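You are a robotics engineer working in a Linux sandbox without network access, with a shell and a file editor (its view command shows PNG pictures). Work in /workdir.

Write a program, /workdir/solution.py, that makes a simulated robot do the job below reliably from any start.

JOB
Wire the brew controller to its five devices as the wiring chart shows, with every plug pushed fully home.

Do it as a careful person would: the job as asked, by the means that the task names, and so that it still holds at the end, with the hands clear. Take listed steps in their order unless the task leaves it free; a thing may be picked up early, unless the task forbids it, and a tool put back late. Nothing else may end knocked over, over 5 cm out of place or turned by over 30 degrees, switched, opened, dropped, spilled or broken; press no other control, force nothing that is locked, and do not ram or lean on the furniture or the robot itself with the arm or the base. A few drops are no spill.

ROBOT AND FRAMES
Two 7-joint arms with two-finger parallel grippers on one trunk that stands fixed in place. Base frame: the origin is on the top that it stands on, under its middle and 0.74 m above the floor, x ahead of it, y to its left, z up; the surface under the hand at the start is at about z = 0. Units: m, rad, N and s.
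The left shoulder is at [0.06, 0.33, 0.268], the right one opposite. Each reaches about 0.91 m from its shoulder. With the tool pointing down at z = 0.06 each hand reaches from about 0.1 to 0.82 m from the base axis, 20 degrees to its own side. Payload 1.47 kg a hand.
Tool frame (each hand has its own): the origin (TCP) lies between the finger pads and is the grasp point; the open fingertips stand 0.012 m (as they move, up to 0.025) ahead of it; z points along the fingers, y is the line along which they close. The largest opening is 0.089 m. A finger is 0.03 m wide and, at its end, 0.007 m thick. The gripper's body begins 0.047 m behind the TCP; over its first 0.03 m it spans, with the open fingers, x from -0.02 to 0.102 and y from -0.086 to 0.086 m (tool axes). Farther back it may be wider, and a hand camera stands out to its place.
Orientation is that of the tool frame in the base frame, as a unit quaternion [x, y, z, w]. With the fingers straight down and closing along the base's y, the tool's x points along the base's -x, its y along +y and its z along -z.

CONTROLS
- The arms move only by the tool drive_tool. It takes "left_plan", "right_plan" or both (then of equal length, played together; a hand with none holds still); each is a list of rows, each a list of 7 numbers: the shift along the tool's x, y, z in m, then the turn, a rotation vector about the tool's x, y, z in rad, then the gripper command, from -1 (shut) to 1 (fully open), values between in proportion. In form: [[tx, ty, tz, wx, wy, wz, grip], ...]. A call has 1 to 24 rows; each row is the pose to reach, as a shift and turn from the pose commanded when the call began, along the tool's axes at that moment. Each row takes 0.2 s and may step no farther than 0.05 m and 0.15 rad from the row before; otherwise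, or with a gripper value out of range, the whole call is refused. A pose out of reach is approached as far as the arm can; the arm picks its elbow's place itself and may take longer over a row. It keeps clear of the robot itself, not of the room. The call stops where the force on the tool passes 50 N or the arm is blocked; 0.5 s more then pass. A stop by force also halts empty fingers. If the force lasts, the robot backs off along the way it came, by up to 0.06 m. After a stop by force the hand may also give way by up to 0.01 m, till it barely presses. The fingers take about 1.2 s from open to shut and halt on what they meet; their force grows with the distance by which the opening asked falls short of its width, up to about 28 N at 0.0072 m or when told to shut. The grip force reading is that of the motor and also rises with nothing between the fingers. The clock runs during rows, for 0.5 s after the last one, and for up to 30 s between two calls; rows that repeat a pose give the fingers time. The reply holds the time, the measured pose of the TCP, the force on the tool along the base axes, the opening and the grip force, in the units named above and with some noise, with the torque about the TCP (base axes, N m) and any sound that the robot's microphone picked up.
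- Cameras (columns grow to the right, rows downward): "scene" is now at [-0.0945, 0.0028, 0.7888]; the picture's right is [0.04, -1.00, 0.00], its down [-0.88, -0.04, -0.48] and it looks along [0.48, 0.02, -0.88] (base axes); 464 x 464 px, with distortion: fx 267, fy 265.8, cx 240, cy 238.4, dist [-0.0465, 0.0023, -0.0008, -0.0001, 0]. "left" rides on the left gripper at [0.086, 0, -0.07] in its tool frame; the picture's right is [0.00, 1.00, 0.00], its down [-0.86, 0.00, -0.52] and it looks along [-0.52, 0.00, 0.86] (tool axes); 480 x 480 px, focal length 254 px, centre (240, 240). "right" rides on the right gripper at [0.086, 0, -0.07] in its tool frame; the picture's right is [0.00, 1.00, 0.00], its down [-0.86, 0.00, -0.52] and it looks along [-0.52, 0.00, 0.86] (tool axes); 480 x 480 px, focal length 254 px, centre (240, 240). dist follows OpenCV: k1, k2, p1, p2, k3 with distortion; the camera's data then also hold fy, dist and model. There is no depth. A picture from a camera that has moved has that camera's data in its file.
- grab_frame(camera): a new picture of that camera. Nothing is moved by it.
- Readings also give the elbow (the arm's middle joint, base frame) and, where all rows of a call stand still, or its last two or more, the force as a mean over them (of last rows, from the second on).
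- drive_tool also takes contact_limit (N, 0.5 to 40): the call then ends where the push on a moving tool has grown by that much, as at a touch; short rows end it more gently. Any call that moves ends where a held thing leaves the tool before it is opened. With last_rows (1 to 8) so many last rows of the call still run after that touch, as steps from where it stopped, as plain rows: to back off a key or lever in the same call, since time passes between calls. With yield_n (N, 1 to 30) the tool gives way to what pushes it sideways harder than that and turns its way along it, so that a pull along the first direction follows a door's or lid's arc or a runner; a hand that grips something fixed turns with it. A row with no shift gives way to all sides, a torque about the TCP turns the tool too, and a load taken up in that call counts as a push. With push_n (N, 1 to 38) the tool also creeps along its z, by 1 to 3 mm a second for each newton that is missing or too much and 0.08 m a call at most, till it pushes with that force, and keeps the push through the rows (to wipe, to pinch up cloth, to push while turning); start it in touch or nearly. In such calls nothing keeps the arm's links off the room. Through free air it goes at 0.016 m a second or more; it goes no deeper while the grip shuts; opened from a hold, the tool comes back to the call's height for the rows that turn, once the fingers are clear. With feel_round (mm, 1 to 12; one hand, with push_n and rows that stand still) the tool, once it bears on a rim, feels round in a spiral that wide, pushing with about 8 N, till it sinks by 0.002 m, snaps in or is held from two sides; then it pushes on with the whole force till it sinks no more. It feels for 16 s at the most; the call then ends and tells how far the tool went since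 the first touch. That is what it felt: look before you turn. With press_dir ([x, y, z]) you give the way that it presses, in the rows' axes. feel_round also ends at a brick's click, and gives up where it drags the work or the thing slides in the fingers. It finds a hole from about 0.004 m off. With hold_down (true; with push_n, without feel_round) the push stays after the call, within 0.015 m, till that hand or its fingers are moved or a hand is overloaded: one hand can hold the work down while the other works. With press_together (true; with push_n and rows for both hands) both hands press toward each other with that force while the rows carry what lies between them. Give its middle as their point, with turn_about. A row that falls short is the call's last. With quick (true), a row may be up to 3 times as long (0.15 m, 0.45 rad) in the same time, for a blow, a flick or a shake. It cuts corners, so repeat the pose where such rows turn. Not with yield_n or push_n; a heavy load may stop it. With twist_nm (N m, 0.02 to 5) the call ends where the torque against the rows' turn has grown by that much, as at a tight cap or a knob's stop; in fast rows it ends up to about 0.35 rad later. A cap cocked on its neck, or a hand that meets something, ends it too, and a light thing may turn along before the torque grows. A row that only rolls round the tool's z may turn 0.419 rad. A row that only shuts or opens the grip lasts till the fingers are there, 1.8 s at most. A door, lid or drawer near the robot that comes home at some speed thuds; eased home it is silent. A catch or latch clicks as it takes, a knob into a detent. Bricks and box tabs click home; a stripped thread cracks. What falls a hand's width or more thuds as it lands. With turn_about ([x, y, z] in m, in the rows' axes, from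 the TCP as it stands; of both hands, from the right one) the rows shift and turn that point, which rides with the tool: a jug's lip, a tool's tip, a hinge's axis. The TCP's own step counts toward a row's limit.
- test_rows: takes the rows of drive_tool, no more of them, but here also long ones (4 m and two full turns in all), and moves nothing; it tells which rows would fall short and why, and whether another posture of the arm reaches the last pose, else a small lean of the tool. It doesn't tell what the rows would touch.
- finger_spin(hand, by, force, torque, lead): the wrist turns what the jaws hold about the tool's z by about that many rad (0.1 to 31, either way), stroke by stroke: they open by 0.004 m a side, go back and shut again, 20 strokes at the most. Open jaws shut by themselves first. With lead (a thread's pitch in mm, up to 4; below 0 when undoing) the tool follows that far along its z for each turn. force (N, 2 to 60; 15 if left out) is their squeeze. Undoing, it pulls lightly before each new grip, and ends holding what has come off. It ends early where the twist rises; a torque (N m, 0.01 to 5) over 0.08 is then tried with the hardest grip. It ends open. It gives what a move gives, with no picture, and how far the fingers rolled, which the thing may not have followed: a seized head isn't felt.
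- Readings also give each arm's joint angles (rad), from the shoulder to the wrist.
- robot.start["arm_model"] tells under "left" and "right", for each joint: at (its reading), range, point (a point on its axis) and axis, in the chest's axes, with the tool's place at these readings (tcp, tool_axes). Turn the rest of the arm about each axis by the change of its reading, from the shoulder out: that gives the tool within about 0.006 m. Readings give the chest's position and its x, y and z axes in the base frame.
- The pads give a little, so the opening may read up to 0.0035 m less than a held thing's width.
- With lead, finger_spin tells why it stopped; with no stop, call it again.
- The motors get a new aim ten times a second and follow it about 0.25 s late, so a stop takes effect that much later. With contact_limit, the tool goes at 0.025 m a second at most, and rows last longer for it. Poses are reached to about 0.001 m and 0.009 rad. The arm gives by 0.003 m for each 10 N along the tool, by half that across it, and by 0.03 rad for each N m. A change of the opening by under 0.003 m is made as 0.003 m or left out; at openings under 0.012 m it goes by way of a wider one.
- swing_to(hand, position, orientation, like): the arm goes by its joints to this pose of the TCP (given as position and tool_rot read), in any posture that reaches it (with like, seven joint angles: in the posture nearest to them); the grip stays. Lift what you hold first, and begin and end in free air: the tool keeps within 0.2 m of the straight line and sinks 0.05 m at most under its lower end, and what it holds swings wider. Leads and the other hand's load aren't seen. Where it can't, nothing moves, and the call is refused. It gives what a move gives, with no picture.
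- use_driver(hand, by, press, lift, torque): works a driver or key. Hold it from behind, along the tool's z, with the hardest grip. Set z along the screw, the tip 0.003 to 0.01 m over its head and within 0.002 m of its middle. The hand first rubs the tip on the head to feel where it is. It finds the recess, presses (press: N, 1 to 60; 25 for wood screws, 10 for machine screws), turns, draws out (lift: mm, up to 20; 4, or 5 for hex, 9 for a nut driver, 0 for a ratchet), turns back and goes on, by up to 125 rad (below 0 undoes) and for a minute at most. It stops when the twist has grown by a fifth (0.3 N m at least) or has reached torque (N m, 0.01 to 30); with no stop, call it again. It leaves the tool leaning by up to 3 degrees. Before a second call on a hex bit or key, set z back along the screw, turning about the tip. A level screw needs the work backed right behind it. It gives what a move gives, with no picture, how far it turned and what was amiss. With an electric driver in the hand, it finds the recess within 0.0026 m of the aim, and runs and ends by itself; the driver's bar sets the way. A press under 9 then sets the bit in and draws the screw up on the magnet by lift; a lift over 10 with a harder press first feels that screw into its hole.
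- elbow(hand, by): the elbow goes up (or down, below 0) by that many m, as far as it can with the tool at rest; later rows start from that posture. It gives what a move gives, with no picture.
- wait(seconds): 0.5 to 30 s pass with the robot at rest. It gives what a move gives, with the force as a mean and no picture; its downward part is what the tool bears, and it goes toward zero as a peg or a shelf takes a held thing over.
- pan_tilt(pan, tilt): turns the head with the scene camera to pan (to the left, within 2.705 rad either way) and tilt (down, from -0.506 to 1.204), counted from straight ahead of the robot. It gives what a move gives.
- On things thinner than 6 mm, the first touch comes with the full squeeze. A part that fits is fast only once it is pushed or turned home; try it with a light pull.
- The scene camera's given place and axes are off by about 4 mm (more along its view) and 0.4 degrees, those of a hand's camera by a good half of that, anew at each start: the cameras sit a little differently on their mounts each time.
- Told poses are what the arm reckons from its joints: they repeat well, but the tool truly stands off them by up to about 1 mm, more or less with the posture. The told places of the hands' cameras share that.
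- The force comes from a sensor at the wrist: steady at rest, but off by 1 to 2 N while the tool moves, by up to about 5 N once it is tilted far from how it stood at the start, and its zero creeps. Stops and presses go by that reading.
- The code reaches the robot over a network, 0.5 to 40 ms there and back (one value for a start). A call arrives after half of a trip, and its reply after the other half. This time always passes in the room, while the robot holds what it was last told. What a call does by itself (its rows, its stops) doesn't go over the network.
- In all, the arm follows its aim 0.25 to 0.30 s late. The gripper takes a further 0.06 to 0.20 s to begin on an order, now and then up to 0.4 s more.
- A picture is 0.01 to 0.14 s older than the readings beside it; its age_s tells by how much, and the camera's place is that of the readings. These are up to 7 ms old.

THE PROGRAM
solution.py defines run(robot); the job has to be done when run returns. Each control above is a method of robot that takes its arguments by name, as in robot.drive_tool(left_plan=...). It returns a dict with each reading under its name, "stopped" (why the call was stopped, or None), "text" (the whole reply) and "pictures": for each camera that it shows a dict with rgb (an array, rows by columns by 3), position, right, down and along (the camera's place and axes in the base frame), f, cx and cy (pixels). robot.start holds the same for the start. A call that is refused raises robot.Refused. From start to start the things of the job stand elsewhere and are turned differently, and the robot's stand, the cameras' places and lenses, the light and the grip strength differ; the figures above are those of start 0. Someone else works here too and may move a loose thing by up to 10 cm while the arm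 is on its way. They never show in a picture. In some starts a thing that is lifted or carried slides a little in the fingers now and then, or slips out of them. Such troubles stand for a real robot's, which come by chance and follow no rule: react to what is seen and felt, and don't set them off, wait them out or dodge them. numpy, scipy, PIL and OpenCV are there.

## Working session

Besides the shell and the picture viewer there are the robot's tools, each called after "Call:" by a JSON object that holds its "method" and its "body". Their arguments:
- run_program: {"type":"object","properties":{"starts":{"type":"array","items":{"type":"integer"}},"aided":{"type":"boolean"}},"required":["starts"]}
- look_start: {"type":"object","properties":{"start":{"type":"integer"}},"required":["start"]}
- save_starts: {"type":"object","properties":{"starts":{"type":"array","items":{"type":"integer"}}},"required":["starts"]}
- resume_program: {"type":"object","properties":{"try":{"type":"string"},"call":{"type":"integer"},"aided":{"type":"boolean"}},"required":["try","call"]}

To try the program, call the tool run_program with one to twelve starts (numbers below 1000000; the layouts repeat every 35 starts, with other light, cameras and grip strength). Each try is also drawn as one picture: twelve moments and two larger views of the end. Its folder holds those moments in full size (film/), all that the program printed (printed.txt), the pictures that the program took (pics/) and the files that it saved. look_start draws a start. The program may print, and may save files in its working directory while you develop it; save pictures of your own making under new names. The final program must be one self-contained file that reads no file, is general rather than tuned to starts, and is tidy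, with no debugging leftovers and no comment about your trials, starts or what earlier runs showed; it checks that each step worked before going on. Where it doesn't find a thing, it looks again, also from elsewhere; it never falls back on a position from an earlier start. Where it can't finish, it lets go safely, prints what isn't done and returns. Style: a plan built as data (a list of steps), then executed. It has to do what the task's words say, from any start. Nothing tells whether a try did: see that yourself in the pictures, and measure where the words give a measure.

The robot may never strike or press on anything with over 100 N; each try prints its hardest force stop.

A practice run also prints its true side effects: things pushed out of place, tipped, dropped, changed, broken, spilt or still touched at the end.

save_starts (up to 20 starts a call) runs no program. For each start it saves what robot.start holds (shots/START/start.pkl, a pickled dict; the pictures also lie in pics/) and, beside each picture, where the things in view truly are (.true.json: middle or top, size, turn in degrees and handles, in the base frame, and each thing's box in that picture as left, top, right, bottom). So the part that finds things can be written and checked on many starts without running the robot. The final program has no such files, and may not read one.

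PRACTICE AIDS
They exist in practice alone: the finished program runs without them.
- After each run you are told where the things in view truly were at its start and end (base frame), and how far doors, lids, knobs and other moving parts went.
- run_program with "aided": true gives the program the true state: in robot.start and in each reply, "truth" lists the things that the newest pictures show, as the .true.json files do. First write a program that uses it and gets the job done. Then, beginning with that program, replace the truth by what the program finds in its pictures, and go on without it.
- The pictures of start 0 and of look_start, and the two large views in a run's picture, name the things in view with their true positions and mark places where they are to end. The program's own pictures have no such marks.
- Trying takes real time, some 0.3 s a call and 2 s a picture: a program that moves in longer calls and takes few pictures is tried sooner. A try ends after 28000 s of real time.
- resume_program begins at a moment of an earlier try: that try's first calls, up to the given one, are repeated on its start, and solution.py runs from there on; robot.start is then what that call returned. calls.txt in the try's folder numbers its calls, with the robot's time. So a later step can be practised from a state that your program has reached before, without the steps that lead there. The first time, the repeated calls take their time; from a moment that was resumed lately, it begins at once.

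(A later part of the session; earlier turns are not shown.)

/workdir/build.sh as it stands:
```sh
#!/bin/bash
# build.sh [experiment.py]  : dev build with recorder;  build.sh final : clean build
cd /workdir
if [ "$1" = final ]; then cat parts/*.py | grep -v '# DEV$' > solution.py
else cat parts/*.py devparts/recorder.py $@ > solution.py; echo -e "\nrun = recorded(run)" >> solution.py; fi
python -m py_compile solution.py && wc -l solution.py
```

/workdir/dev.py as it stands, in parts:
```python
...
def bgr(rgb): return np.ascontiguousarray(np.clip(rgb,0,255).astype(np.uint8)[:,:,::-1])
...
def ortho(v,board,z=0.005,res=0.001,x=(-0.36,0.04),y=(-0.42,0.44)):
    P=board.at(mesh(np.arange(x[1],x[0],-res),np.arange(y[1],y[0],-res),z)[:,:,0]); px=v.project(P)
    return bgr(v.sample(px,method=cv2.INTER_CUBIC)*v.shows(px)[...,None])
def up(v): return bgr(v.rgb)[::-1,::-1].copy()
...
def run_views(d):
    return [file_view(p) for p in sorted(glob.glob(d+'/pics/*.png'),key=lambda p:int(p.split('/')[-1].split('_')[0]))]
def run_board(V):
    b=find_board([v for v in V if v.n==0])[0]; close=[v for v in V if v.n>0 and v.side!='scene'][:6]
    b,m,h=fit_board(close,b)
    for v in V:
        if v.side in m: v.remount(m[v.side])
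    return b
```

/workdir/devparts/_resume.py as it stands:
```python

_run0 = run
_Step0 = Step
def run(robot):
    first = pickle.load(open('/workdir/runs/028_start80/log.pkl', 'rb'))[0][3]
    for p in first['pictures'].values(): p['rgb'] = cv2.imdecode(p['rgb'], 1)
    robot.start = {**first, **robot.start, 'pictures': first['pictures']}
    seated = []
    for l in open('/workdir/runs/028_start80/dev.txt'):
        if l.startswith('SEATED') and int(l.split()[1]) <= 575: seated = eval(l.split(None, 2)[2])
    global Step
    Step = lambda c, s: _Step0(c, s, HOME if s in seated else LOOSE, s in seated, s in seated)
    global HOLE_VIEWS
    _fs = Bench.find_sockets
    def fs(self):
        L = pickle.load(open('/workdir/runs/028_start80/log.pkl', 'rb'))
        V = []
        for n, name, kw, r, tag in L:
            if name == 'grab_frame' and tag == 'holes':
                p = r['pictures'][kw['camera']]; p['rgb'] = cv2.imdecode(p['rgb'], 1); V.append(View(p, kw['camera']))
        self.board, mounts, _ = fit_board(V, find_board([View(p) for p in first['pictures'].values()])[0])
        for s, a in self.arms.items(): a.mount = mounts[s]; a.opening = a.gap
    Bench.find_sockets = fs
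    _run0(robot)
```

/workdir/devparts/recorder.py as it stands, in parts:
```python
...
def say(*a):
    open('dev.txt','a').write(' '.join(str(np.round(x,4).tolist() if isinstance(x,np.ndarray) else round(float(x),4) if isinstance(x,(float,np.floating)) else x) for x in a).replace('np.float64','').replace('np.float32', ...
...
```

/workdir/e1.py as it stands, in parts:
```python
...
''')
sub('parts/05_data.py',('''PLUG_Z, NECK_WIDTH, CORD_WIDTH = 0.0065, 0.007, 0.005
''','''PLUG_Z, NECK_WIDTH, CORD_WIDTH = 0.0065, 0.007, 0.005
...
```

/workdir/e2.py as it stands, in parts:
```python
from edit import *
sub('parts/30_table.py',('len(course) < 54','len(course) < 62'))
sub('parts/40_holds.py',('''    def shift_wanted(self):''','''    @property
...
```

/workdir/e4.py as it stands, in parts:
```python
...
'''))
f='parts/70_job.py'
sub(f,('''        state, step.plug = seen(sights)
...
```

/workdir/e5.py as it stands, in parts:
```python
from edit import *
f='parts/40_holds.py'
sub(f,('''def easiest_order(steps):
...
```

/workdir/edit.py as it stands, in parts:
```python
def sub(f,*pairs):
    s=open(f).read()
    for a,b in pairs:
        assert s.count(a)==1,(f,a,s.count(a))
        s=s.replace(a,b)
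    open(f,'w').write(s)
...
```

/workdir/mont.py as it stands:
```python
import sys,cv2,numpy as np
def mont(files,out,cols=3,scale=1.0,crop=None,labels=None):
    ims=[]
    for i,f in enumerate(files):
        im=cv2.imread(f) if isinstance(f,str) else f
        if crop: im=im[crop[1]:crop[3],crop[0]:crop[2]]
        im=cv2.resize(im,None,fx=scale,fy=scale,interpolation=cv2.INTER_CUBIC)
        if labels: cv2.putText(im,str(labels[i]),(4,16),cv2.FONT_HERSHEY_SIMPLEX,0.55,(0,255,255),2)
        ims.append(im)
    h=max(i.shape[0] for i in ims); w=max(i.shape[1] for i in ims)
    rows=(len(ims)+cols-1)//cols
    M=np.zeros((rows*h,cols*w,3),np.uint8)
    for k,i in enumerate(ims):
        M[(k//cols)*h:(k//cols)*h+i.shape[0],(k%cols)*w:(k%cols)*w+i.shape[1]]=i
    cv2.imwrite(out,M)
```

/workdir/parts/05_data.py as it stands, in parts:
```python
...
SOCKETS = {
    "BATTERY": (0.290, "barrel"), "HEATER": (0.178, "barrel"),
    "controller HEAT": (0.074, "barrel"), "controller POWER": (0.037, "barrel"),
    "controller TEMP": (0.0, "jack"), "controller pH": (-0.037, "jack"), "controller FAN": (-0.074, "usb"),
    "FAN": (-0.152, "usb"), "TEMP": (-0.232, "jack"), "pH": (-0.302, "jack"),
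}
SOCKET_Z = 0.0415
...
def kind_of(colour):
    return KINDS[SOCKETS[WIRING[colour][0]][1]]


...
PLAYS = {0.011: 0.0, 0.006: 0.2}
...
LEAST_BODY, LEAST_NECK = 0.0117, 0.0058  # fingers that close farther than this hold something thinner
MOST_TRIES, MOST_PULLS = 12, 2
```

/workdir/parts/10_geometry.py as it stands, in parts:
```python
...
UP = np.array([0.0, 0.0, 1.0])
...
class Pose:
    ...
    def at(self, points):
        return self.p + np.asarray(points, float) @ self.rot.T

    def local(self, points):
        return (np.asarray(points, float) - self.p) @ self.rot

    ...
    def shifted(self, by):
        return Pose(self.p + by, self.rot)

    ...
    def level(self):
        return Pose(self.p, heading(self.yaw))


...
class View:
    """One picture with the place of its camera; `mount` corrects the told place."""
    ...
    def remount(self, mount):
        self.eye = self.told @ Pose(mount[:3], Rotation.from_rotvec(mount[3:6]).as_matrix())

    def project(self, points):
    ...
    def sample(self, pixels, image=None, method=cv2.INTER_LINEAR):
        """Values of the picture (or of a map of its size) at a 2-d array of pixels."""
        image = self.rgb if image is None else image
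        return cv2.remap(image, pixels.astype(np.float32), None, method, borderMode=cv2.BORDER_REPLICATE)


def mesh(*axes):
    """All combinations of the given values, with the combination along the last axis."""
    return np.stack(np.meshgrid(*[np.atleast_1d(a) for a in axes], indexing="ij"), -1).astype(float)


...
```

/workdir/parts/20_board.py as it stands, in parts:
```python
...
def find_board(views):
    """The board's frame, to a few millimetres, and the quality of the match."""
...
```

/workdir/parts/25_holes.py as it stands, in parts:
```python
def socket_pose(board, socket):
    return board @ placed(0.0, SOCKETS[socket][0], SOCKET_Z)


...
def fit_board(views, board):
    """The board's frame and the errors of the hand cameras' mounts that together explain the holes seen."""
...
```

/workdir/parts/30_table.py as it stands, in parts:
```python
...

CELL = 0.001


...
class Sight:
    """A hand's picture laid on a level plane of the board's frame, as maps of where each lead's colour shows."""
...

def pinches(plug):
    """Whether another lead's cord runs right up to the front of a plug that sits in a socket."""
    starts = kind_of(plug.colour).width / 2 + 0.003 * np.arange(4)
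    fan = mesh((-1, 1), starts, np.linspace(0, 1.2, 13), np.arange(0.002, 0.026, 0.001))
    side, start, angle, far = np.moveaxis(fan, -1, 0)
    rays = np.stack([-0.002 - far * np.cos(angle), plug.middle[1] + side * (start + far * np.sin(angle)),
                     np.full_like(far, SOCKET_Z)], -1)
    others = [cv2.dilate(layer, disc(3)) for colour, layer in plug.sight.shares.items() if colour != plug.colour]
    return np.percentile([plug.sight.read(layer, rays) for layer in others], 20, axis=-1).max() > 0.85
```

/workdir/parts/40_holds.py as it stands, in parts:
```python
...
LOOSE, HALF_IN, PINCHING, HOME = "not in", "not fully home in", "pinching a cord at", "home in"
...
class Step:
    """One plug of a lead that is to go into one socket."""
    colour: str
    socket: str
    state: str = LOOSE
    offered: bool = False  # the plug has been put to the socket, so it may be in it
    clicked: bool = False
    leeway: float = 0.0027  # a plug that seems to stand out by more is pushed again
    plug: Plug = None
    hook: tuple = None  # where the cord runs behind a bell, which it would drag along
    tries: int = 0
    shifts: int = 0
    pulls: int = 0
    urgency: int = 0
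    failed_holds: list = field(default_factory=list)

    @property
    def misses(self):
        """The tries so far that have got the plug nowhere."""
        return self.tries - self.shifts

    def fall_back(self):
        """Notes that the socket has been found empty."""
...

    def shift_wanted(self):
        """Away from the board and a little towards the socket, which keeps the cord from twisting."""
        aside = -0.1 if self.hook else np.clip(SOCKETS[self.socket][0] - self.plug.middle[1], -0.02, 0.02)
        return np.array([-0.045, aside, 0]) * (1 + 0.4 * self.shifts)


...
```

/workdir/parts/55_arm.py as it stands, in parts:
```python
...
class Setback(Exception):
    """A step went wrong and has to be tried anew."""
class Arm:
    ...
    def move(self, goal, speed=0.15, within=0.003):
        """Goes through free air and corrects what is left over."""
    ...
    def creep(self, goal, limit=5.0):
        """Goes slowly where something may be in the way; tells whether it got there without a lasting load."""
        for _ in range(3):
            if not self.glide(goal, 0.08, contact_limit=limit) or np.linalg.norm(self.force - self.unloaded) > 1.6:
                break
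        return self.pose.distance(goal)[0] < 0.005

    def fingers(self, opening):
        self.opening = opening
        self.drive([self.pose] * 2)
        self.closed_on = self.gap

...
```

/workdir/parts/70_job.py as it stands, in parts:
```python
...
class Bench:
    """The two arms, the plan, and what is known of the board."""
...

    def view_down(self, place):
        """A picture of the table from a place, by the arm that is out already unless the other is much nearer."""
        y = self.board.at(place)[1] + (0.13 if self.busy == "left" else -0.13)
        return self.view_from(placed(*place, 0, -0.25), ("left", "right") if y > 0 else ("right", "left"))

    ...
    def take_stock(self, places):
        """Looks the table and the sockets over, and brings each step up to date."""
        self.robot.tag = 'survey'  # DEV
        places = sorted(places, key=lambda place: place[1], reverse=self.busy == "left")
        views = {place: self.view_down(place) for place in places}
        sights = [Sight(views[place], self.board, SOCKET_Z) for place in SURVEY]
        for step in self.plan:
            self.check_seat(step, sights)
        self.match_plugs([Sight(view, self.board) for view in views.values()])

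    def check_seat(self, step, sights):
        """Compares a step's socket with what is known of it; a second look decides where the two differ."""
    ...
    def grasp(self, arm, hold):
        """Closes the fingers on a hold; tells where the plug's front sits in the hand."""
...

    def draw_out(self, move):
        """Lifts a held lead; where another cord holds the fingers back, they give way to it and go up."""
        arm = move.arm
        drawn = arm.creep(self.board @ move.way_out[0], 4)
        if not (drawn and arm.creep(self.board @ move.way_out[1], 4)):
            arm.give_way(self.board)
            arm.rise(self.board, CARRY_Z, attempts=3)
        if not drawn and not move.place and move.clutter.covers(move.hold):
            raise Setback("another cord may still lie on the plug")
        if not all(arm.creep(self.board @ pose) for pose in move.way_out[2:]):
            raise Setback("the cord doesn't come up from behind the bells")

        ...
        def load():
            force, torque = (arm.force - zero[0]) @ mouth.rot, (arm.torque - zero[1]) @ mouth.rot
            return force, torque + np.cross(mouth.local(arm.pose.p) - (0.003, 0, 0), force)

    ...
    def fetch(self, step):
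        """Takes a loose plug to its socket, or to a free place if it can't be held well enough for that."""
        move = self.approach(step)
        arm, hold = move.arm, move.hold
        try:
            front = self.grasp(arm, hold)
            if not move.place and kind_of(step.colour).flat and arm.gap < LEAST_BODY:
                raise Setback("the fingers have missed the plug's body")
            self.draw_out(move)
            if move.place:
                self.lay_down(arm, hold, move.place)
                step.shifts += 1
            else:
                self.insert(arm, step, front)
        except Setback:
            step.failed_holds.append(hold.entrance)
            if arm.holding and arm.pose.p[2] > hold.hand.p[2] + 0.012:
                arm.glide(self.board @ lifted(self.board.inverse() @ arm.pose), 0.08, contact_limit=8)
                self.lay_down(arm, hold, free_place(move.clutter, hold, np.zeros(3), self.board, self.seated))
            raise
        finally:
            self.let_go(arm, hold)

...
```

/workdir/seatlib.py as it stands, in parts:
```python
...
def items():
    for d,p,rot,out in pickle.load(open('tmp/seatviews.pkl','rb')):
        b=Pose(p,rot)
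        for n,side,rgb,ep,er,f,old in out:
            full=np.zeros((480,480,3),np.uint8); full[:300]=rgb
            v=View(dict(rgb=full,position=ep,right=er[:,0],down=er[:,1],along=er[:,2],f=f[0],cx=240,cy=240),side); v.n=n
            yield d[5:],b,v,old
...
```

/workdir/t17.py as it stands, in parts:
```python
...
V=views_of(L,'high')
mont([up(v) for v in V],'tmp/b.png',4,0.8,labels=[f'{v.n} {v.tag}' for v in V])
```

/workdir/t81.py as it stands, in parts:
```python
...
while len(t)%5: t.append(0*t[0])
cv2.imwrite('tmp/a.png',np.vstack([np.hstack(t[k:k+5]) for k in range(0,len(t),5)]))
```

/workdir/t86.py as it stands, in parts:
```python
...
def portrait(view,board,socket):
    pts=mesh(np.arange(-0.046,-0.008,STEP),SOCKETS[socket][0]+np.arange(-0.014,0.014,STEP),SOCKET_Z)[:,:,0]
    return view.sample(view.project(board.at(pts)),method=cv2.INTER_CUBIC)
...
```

```bash
cd /workdir && python - <<'E'
from dev import *
V=run_views('runs/034_start143'); b=run_board(V)
t=[]
for v in V:
    if v.n in (526,578,608,619,656,671,700,715,745,761,789,807,835,850,877,889,917,933,957,989):
        im=ortho(v,b,z=0.008,res=0.0012,x=(-0.24,0.02),y=(0.06,0.42))
        cv2.putText(im,'%d'%(v.n),(3,210),0,0.6,(0,0,0),2); t.append(im)
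while len(t)%5: t.append(0*t[0])
cv2.imwrite('tmp/a.png',np.vstack([np.hstack(t[k:k+5]) for k in range(0,len(t),5)]))
V=run_views('runs/034_start174'); b=run_board(V)
t=[]
for v in V:
    e=b.local(v.eye.p)
    if v.n>380 and np.linalg.norm(e-(-0.095,-0.25,0.33))<0.02:
        im=ortho(v,b,z=0.008,res=0.0012,x=(-0.24,0.02),y=(-0.38,0.0))
        cv2.putText(im,'%d'%(v.n),(3,210),0,0.6,(0,0,0),2); t.append(im)
t=t[-15:]
while len(t)%5: t.append(0*t[0])
cv2.imwrite('tmp/b.png',np.vstack([np.hstack(t[k:k+5]) for k in range(0,len(t),5)]))
E
```

```text
(no output)
```

View /workdir/tmp/a.png

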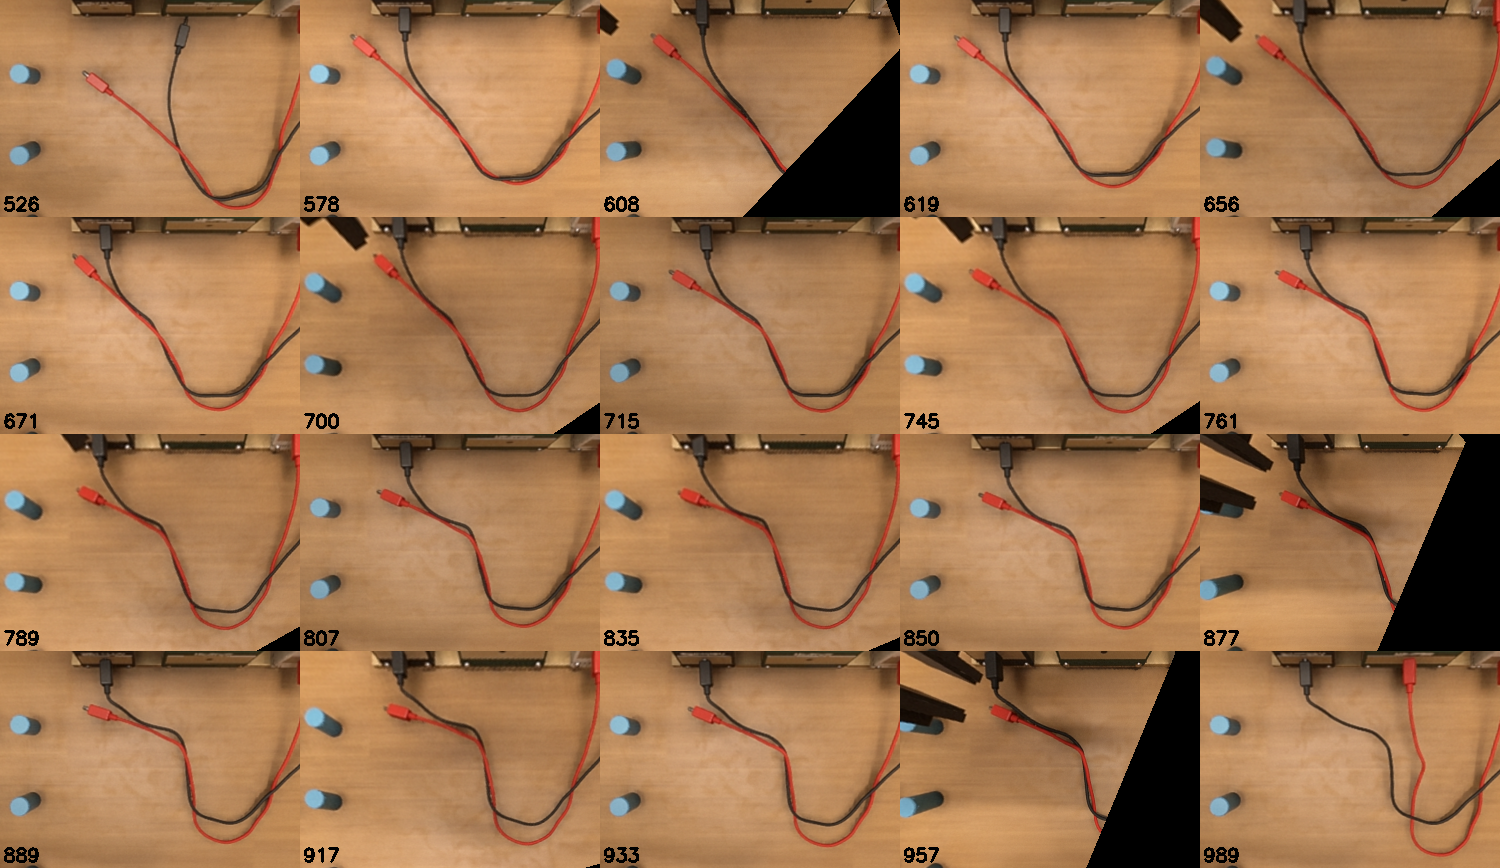

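View /workdir/tmp/b.png

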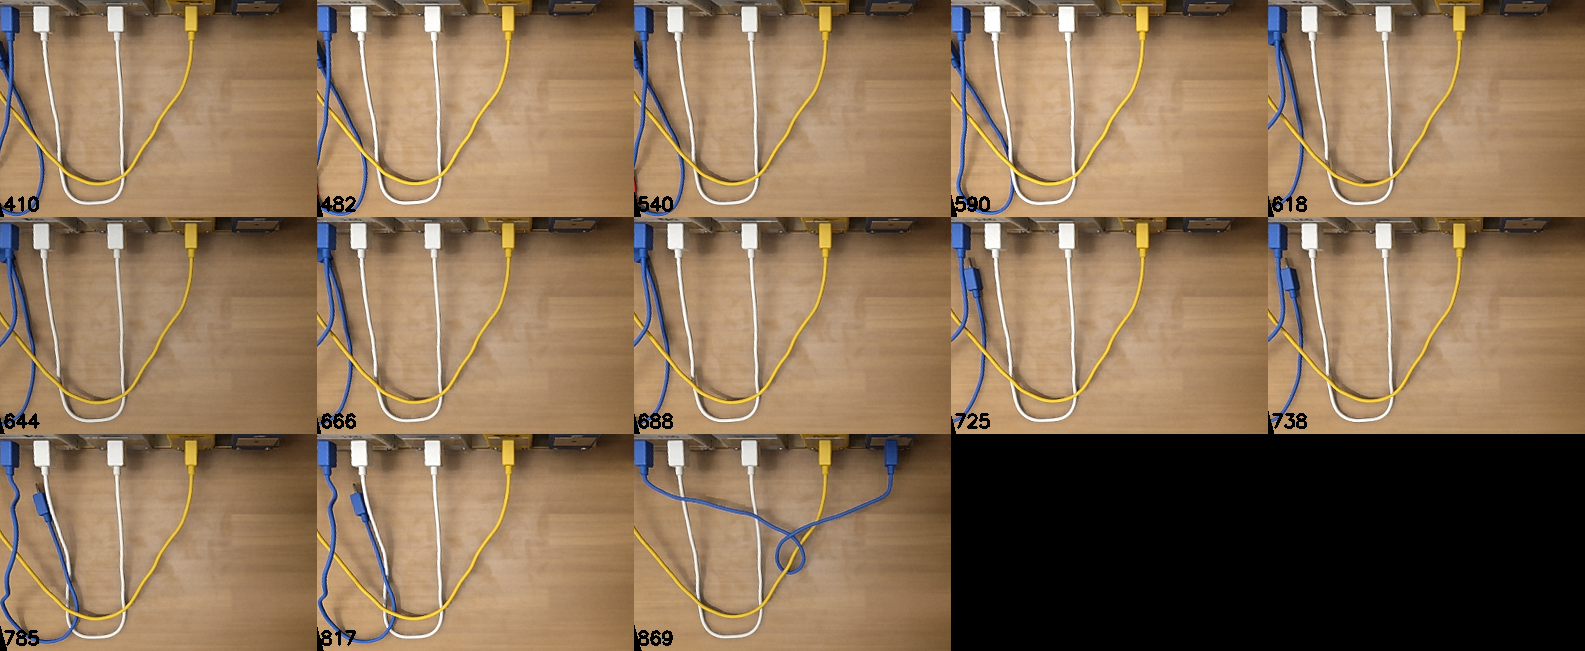

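```bash
cd /workdir && cat mkresume.sh; ls devparts; cat devparts/resume* 2>/dev/null; cat edit.py; python - <<'E'
from dev import *
V=run_views('runs/034_start168'); b=run_board(V)
t=[]
for v in V:
    if v.n in (568,620,688,933): t.append(cv2.resize(up(v)[200:400,140:340],None,fx=2,fy=2,interpolation=cv2.INTER_CUBIC))
r1=np.hstack(t); t=[]
for v in V:
    if v.n in (11,17,30,35):
        so='controller FAN' if v.side=='left' or v.n==35 else 'FAN'
        m=socket_pose(b,so); px=v.project(m.at(mesh(0,np.arange(0.012,-0.012,-0.00006),np.arange(0.012,-0.012,-0.00006))[0].transpose(1,0,2)))
        t.append(bgr(v.sample(px,method=cv2.INTER_CUBIC))[:400,:400])
cv2.imwrite('tmp/a.png',np.vstack([r1,np.hstack(t)]))
E
```

```text
#!/bin/bash
# mkresume.sh TRY : dev build that can be resumed in that try
cat > devparts/_resume.py <<F

_run0 = run
_Step0 = Step
def run(robot):
    first = pickle.load(open('/workdir/runs/$1/log.pkl', 'rb'))[0][3]
    for p in first['pictures'].values(): p['rgb'] = cv2.imdecode(p['rgb'], 1)
    robot.start = {**first, **robot.start, 'pictures': first['pictures']}
    seated = []
    for l in open('/workdir/runs/$1/dev.txt'):
        if l.startswith('SEATED') and int(l.split()[1]) <= $2: seated = eval(l.split(None, 2)[2])
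    global Step
    Step = lambda c, s: _Step0(c, s, HOME if s in seated else LOOSE, s in seated, s in seated)
    global HOLE_VIEWS
    _fs = Bench.find_sockets
    def fs(self):
        L = pickle.load(open('/workdir/runs/$1/log.pkl', 'rb'))
        V = []
        for n, name, kw, r, tag in L:
            if name == 'grab_frame' and tag == 'holes':
                p = r['pictures'][kw['camera']]; p['rgb'] = cv2.imdecode(p['rgb'], 1); V.append(View(p, kw['camera']))
        self.board, mounts, _ = fit_board(V, find_board([View(p) for p in first['pictures'].values()])[0])
        for s, a in self.arms.items(): a.mount = mounts[s]; a.opening = a.gap
    Bench.find_sockets = fs
    _run0(robot)
F
./build.sh devparts/_resume.py $3
_latest.py
_resume.py
aided1.py
neck.py
pad.py
recorder.py
shape.py
survey.py
swings.py
def sub(f,*pairs):
    s=open(f).read()
    for a,b in pairs:
        assert s.count(a)==1,(f,a,s.count(a))
        s=s.replace(a,b)
    open(f,'w').write(s)
def between(f,a,b,new):
    s=open(f).read(); i=s.index(a); j=s.index(b,i) if b else len(s)
    open(f,'w').write(s[:i]+new+s[j:])
```

View /workdir/tmp/a.png

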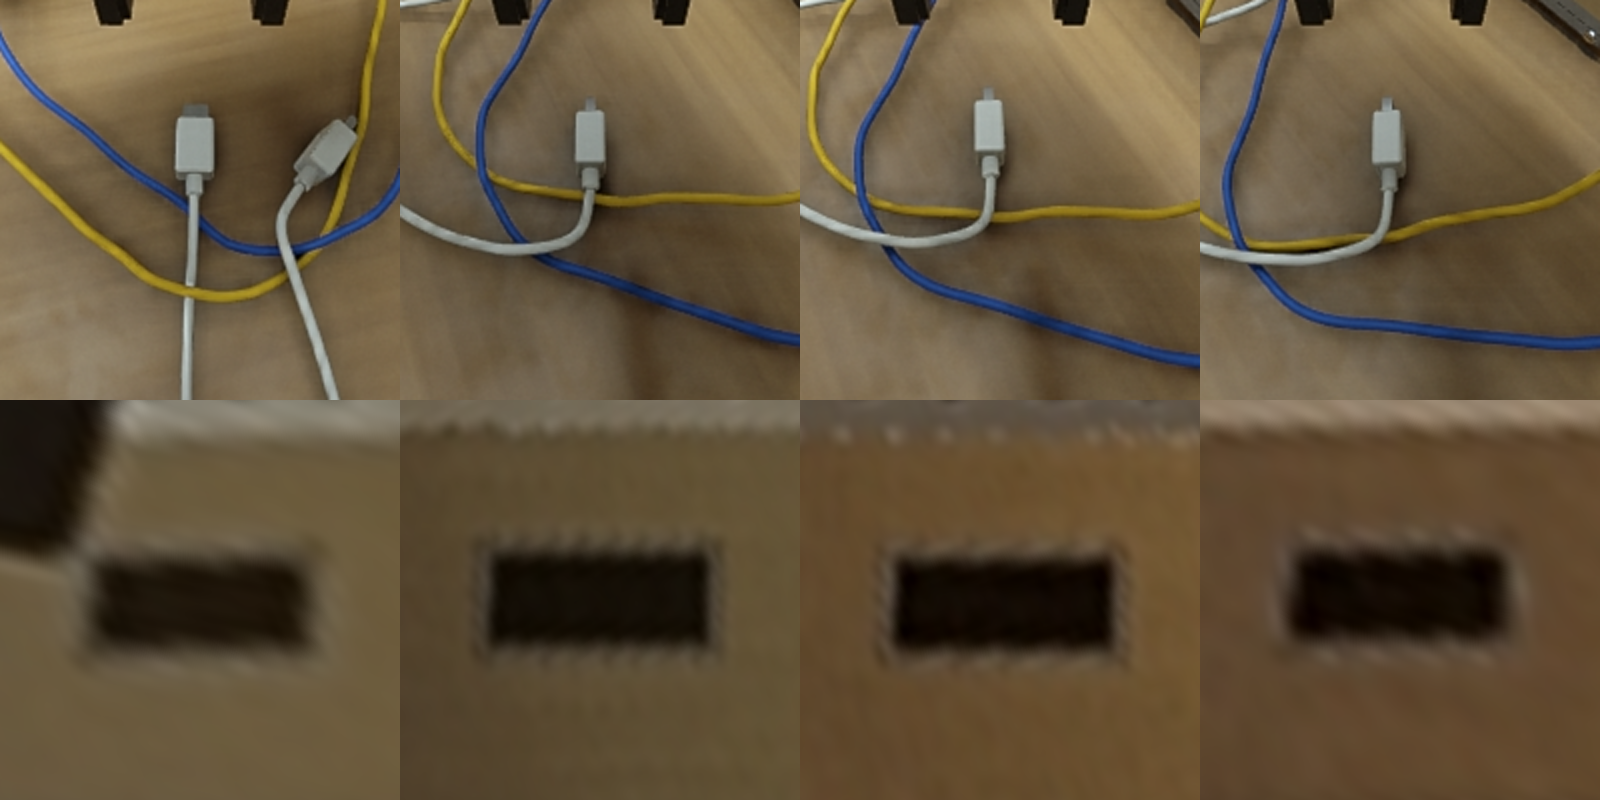

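```bash
cd /workdir && cp -r parts old/parts_v7 && python - <<'E'
from edit import *
sub('parts/05_data.py',('MOST_TRIES, MOST_PULLS = 12, 2\n','''MOST_CREEP = 0.0012  # a seated plug that has come out by more is pushed again
MOST_TRIES, MOST_PULLS = 20, 2
'''))
sub('parts/30_table.py',('CELL = 0.001\n','CELL, FINE_CELL = 0.001, 0.00025\n'),
('''def pinches(plug):
''','''def portrait(sights, board, socket):
    """A fine map of the rear of the plug in a socket."""
    y = SOCKETS[socket][0]
    view = min(sights, key=lambda sight: abs(sight.eye[1] - y)).view
    spots = mesh(np.arange(-0.046, -0.008, FINE_CELL), y + np.arange(-0.014, 0.014, FINE_CELL), SOCKET_Z)
    return view.sample(view.project(board.at(spots[:, :, 0])), method=cv2.INTER_CUBIC)


def creepage(then, now, reach=48, rim=12):
    """How far a plug has come out of its socket between two portraits."""
    match = cv2.matchTemplate(now, then[reach:-rim, rim:-rim], cv2.TM_CCOEFF_NORMED)
    return (reach - match.max(1).argmax()) * FINE_CELL


def pinches(plug):
'''))
sub('parts/40_holds.py',('''    plug: Plug = None
    hook''','''    portrait: np.ndarray = None  # how the plug looked when it had just been pushed home
    plug: Plug = None
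    hook'''),
('''    def shift_wanted(self):
''','''    def compare(self, now):
        """Keeps the first portrait of a seated plug, and notes if a later one shows it tugged out a little."""
        if self.state == HOME and self.portrait is None:
            self.portrait = now
        elif self.state == HOME and creepage(self.portrait, now) > MOST_CREEP:
            say('  crept', self.socket, creepage(self.portrait, now))  # DEV
            self.state = HALF_IN
        if self.state != HOME:
            self.portrait = None

    def shift_wanted(self):
'''))
sub('parts/70_job.py',('''    def view_down(self, place):
        """A picture of the table from a place, by the arm that is out already unless the other is much nearer."""
        y = self.board.at(place)[1] + (0.13 if self.busy == "left" else -0.13)
''','''    def view_down(self, place, side=None):
        """A picture of the table from a place, by the given arm or the busy one unless the other is much nearer."""
        y = self.board.at(place)[1] + (0.13 if (side or self.busy) == "left" else -0.13)
'''),
('views = {place: self.view_down(place) for place in places}','views = {place: self.view_down(place, "left") for place in places}'),
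('''            self.check_seat(step, sights)
''','''            self.check_seat(step, sights)
            step.compare(portrait(sights, self.board, step.socket))
'''),
('''    def draw_out(self, move):
''','''    def tip_over(self, arm, hold, sideways):
        """Lets go of a flat plug that stands on its edge, and pushes its top over with a fingertip."""
        self.robot.tag = 'tip'  # DEV
        arm.fingers(kind_of(hold.plug.colour).width + max(PLAYS))
        start = arm.pose.shifted(0.007 * UP)
        if arm.creep(start, 4):
            arm.creep(start.shifted(start.level.rot @ (0, 0.026 * sideways, 0.006)), 4)

    def draw_out(self, move):
'''),
('''        arm, hold = move.arm, move.hold
        try:
            front = self.grasp(arm, hold)
            if not move.place and kind_of(step.colour).flat and arm.gap < LEAST_BODY:
                raise Setback("the fingers have missed the plug's body")
''','''        arm, hold, kind = move.arm, move.hold, kind_of(step.colour)
        try:
            front = self.grasp(arm, hold)
            if not move.place and kind.flat and arm.gap < LEAST_BODY:
                raise Setback("the fingers have missed the plug's body")
            if not move.place and kind.flat and arm.gap < kind.width - 0.002:
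                step.topples += 1
                self.tip_over(arm, hold, (-1) ** step.topples)
                raise Setback("it stood on its edge")
'''))
sub('parts/40_holds.py',('    pulls: int = 0\n','    pulls: int = 0\n    topples: int = 0\n'))
E
cat > mkresume2.sh <<'G'
#!/bin/bash
# mkresume2.sh TRY "[loose sockets]" "[picture numbers of a reference survey]" [extra.py] : resume in a try of a final build
cat > devparts/_resume.py <<F

_run0 = run
_Step0 = Step
def run(robot):
    import json, glob
    def fv(p):
        j = json.load(open(p[:-4] + '.json')); j['rgb'] = cv2.imread(p)[:, :, ::-1]
        v = View(j, p.split('_')[-1][:-4]); v.n = int(p.split('/')[-1].split('_')[0]); return v
    V = sorted([fv(p) for p in glob.glob('/workdir/runs/$1/pics/*.png')], key=lambda v: v.n)
    first = pickle.load(open('/workdir/shots/%s/start.pkl' % '$1'.split('start')[1], 'rb'))
    robot.start = {**first, **robot.start, 'pictures': first['pictures']}
    seated = [s for s in SOCKETS if s not in $2]
    global Step
    Step = lambda c, s: _Step0(c, s, HOME if s in seated else LOOSE, s in seated, s in seated)
    def fs(self):
        self.board, mounts, _ = fit_board([v for v in V if v.n > 0][:6], find_board([v for v in V if v.n == 0])[0])
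        for s, a in self.arms.items(): a.mount = mounts[s]; a.opening = a.gap
        for v in V:
            if v.n in $3:
                v.remount(mounts[v.side]); sight = Sight(v, self.board, SOCKET_Z)
                for step in self.plan:
                    if step.state == HOME and abs(SOCKETS[step.socket][0] - sight.eye[1]) < 0.1: step.portrait = portrait([sight], self.board, step.socket)
    Bench.find_sockets = fs
    _run0(robot)
F
./build.sh devparts/_resume.py $4
G
chmod +x mkresume2.sh; ./mkresume2.sh 034_start168 "['FAN']" "[]"; sed -n 536,546p runs/034_start168/calls.txt; sed -n 598,606p runs/034_start168/calls.txt
```

```text
1731 solution.py
536 939.0 s drive_tool
537 939.7 s drive_tool
538 940.5 s drive_tool
539 942.2 s drive_tool
540 951.1 s drive_tool
541 953.0 s swing_to
542 954.9 s swing_to
543 955.6 s drive_tool
544 955.6 s grab_frame
545 957.7 s swing_to
546 958.5 s drive_tool
598 1026.2 s drive_tool
599 1028.1 s drive_tool
600 1031.8 s drive_tool
601 1034.8 s drive_tool
602 1036.0 s drive_tool
603 1046.2 s drive_tool
604 1048.2 s swing_to
605 1050.0 s swing_to
606 1050.8 s drive_tool
```

Call:
{"method": "save_starts", "body": {"starts": [143,168]}}

```text
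shots/143: start.pkl, pics/000_scene.true.json, pics/000_right.true.json, pics/000_left.true.json
shots/168: start.pkl, pics/000_scene.true.json, pics/000_right.true.json, pics/000_left.true.json
```

```bash
cd /workdir && ls && cat mkresume2.sh && cat build.sh && wc -l parts/* solution.py
```

```text
__pycache__
base.py
boards.pkl
brief.py
build.sh
calls.py
chk.py
dev.py
devparts
e1.py
e2.py
e3.py
e4.py
e5.py
e61.py
e90.py
edit.py
geo.py
kin.py
maps.py
mkresume.sh
mkresume2.sh
mont.py
old
parts
pics
pics.py
runs
seatlib.py
shots
solution.py
start0
t1.py
t10.py
t11.py
t12.py
t13.py
t14.py
t15.py
t16.py
t17.py
t18.py
t19.py
t2.py
t20.py
t21.py
t22.py
t23.py
t24.py
t25.py
t26.py
t3.py
t30.py
t31.py
t32.py
t4.py
t40.py
t41.py
t42.py
t43.py
t44.py
t45.py
t46.py
t47.py
t48.py
t49.py
t5.py
t50.py
t51.py
t6.py
t60.py
t61.py
t62.py
t63.py
t64.py
t65.py
t66.py
t67.py
t68.py
t69.py
t7.py
t70.py
t8.py
t80.py
t81.py
t82.py
t83.py
t84.py
t85.py
t86.py
t9.py
tmp
#!/bin/bash
# mkresume2.sh TRY "[loose sockets]" "[picture numbers of a reference survey]" [extra.py] : resume in a try of a final build
cat > devparts/_resume.py <<F

_run0 = run
_Step0 = Step
def run(robot):
    import json, glob
    def fv(p):
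        j = json.load(open(p[:-4] + '.json')); j['rgb'] = cv2.imread(p)[:, :, ::-1]
        v = View(j, p.split('_')[-1][:-4]); v.n = int(p.split('/')[-1].split('_')[0]); return v
    V = sorted([fv(p) for p in glob.glob('/workdir/runs/$1/pics/*.png')], key=lambda v: v.n)
    first = pickle.load(open('/workdir/shots/%s/start.pkl' % '$1'.split('start')[1], 'rb'))
    robot.start = {**first, **robot.start, 'pictures': first['pictures']}
    seated = [s for s in SOCKETS if s not in $2]
    global Step
    Step = lambda c, s: _Step0(c, s, HOME if s in seated else LOOSE, s in seated, s in seated)
    def fs(self):
        self.board, mounts, _ = fit_board([v for v in V if v.n > 0][:6], find_board([v for v in V if v.n == 0])[0])
        for s, a in self.arms.items(): a.mount = mounts[s]; a.opening = a.gap
        for v in V:
            if v.n in $3:
                v.remount(mounts[v.side]); sight = Sight(v, self.board, SOCKET_Z)
                for step in self.plan:
                    if step.state == HOME and abs(SOCKETS[step.socket][0] - sight.eye[1]) < 0.1: step.portrait = portrait([sight], self.board, step.socket)
    Bench.find_sockets = fs
    _run0(robot)
F
./build.sh devparts/_resume.py $4
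#!/bin/bash
# build.sh [experiment.py]  : dev build with recorder;  build.sh final : clean build
cd /workdir
if [ "$1" = final ]; then cat parts/*.py | grep -v '# DEV$' > solution.py
else cat parts/*.py devparts/recorder.py $@ > solution.py; echo -e "\nrun = recorded(run)" >> solution.py; fi
python -m py_compile solution.py && wc -l solution.py
    18 parts/00_head.py
    92 parts/05_data.py
   130 parts/10_geometry.py
    60 parts/20_board.py
    47 parts/25_holes.py
   284 parts/30_table.py
   278 parts/40_holds.py
   125 parts/50_chain.py
   156 parts/55_arm.py
   465 parts/70_job.py
  1731 solution.py
  3386 total
```

```bash
cd /workdir && cat parts/00*.py parts/10*.py
```

```text
"""Wires the brew controller to its five devices, one plug after the other.

The board that carries the devices is found in the pictures, and the sockets' holes fix its place and the
hand cameras' mounts. The plan is a list of steps, a plug and a socket each. Before each step the hands look
the table and the sockets over, and the steps that are left are put in the order that buries the fewest plugs
under cords. A plug that can't be taken cleanly where it lies is first shifted to a free place, and a cord that
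runs behind an airlock bell is lifted over it. A plug counts as home once it has snapped in under a firm push
and a picture shows it up against its socket.
"""
from dataclasses import dataclass, field, replace
from functools import lru_cache

import cv2
import numpy as np
from scipy import ndimage
from scipy.optimize import least_squares
from scipy.spatial.transform import Rotation

# ---------------------------------------------------------------- geometry

# A hand's pose has the axes ahead, left and up when its fingers point down; DOWN turns them into the tool's.
DOWN = np.diag([-1.0, 1.0, -1.0])
UP = np.array([0.0, 0.0, 1.0])


def unit(v):
    return v / np.linalg.norm(v)


def wrap(angle):
    return (angle + np.pi) % (2 * np.pi) - np.pi


def ramp(value, low, high):
    return np.clip((value - low) / (high - low), 0, 1)


def turn(axis, angle):
    x, y, z = axis
    k = np.array([[0, -z, y], [z, 0, -x], [-y, x, 0]])
    return np.eye(3) + np.sin(angle) * k + (1 - np.cos(angle)) * k @ k


def rotvec(rot):
    return Rotation.from_matrix(rot).as_rotvec()


def heading(yaw=0.0, pitch=0.0, roll=0.0):
    """Axes (ahead, left, up) of a thing turned by yaw, with its nose raised by pitch."""
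    return turn(UP, yaw) @ turn((0, 1, 0), -pitch) @ turn((1, 0, 0), roll)


@dataclass
class Pose:
    p: np.ndarray
    rot: np.ndarray

    def __matmul__(self, other):
        return Pose(self.at(other.p), self.rot @ other.rot)

    def at(self, points):
        return self.p + np.asarray(points, float) @ self.rot.T

    def local(self, points):
        return (np.asarray(points, float) - self.p) @ self.rot

    def inverse(self):
        return Pose(-self.p @ self.rot, self.rot.T)

    def shifted(self, by):
        return Pose(self.p + by, self.rot)

    def at_height(self, z):
        return Pose(np.array([self.p[0], self.p[1], z]), self.rot)

    def towards(self, other, share):
        swing = Rotation.from_rotvec(share * rotvec(self.rot.T @ other.rot)).as_matrix()
        return Pose(self.p + share * (other.p - self.p), self.rot @ swing)

    def distance(self, other):
        return np.linalg.norm(other.p - self.p), np.linalg.norm(rotvec(self.rot.T @ other.rot))

    @property
    def yaw(self):
        return np.arctan2(-self.rot[0, 1], self.rot[1, 1])

    @property
    def pitch(self):
        return np.arcsin(self.rot[2, 0])

    @property
    def level(self):
        return Pose(self.p, heading(self.yaw))


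def placed(x, y, z, yaw=0.0, pitch=0.0, roll=0.0):
    return Pose(np.array([x, y, z], float), heading(yaw, pitch, roll))


class View:
    """One picture with the place of its camera; `mount` corrects the told place."""

    def __init__(self, picture, side=None, mount=None):
        self.rgb = np.ascontiguousarray(picture["rgb"], np.float32)
        axes = np.array([picture[k] for k in ("right", "down", "along")], float).T
        self.told = Pose(np.array(picture["position"], float), Rotation.from_matrix(axes).as_matrix())
        self.focal = np.array([picture["f"], picture.get("fy", picture["f"])])
        self.centre = np.array([picture["cx"], picture["cy"]]) - 0.5
        self.dist = picture.get("dist")
        self.side = side
        self.remount(np.zeros(6) if mount is None else mount)

    def remount(self, mount):
        self.eye = self.told @ Pose(mount[:3], Rotation.from_rotvec(mount[3:6]).as_matrix())

    def project(self, points):
        local = self.eye.local(points)
        xy = local[..., :2] / np.maximum(local[..., 2:], 1e-3)
        if self.dist is not None:
            k1, k2, p1, p2, k3 = self.dist
            x, y = np.clip(xy[..., 0], -2, 2), np.clip(xy[..., 1], -2, 2)
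            r2 = x * x + y * y
            gain = 1 + r2 * (k1 + r2 * (k2 + r2 * k3))
            xy = np.stack([x * gain + 2 * p1 * x * y + p2 * (r2 + 2 * x * x),
                           y * gain + p1 * (r2 + 2 * y * y) + 2 * p2 * x * y], -1)
        return self.centre + self.focal * xy

    def shows(self, pixels, rim=2):
        size = np.array(self.rgb.shape[1::-1])
        return np.all((pixels >= rim) & (pixels <= size - 1 - rim), -1)

    def sample(self, pixels, image=None, method=cv2.INTER_LINEAR):
        """Values of the picture (or of a map of its size) at a 2-d array of pixels."""
        image = self.rgb if image is None else image
        return cv2.remap(image, pixels.astype(np.float32), None, method, borderMode=cv2.BORDER_REPLICATE)


def mesh(*axes):
    """All combinations of the given values, with the combination along the last axis."""
    return np.stack(np.meshgrid(*[np.atleast_1d(a) for a in axes], indexing="ij"), -1).astype(float)


def tones(rgb):
    """Log brightness, red against green and yellow against blue: shade changes only the first."""
    r, g, b = np.moveaxis(np.log(np.asarray(rgb, np.float32) + 8), -1, 0)
    return np.stack([(r + g + b) / 3, r - g, (r + g) / 2 - b], -1)
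```

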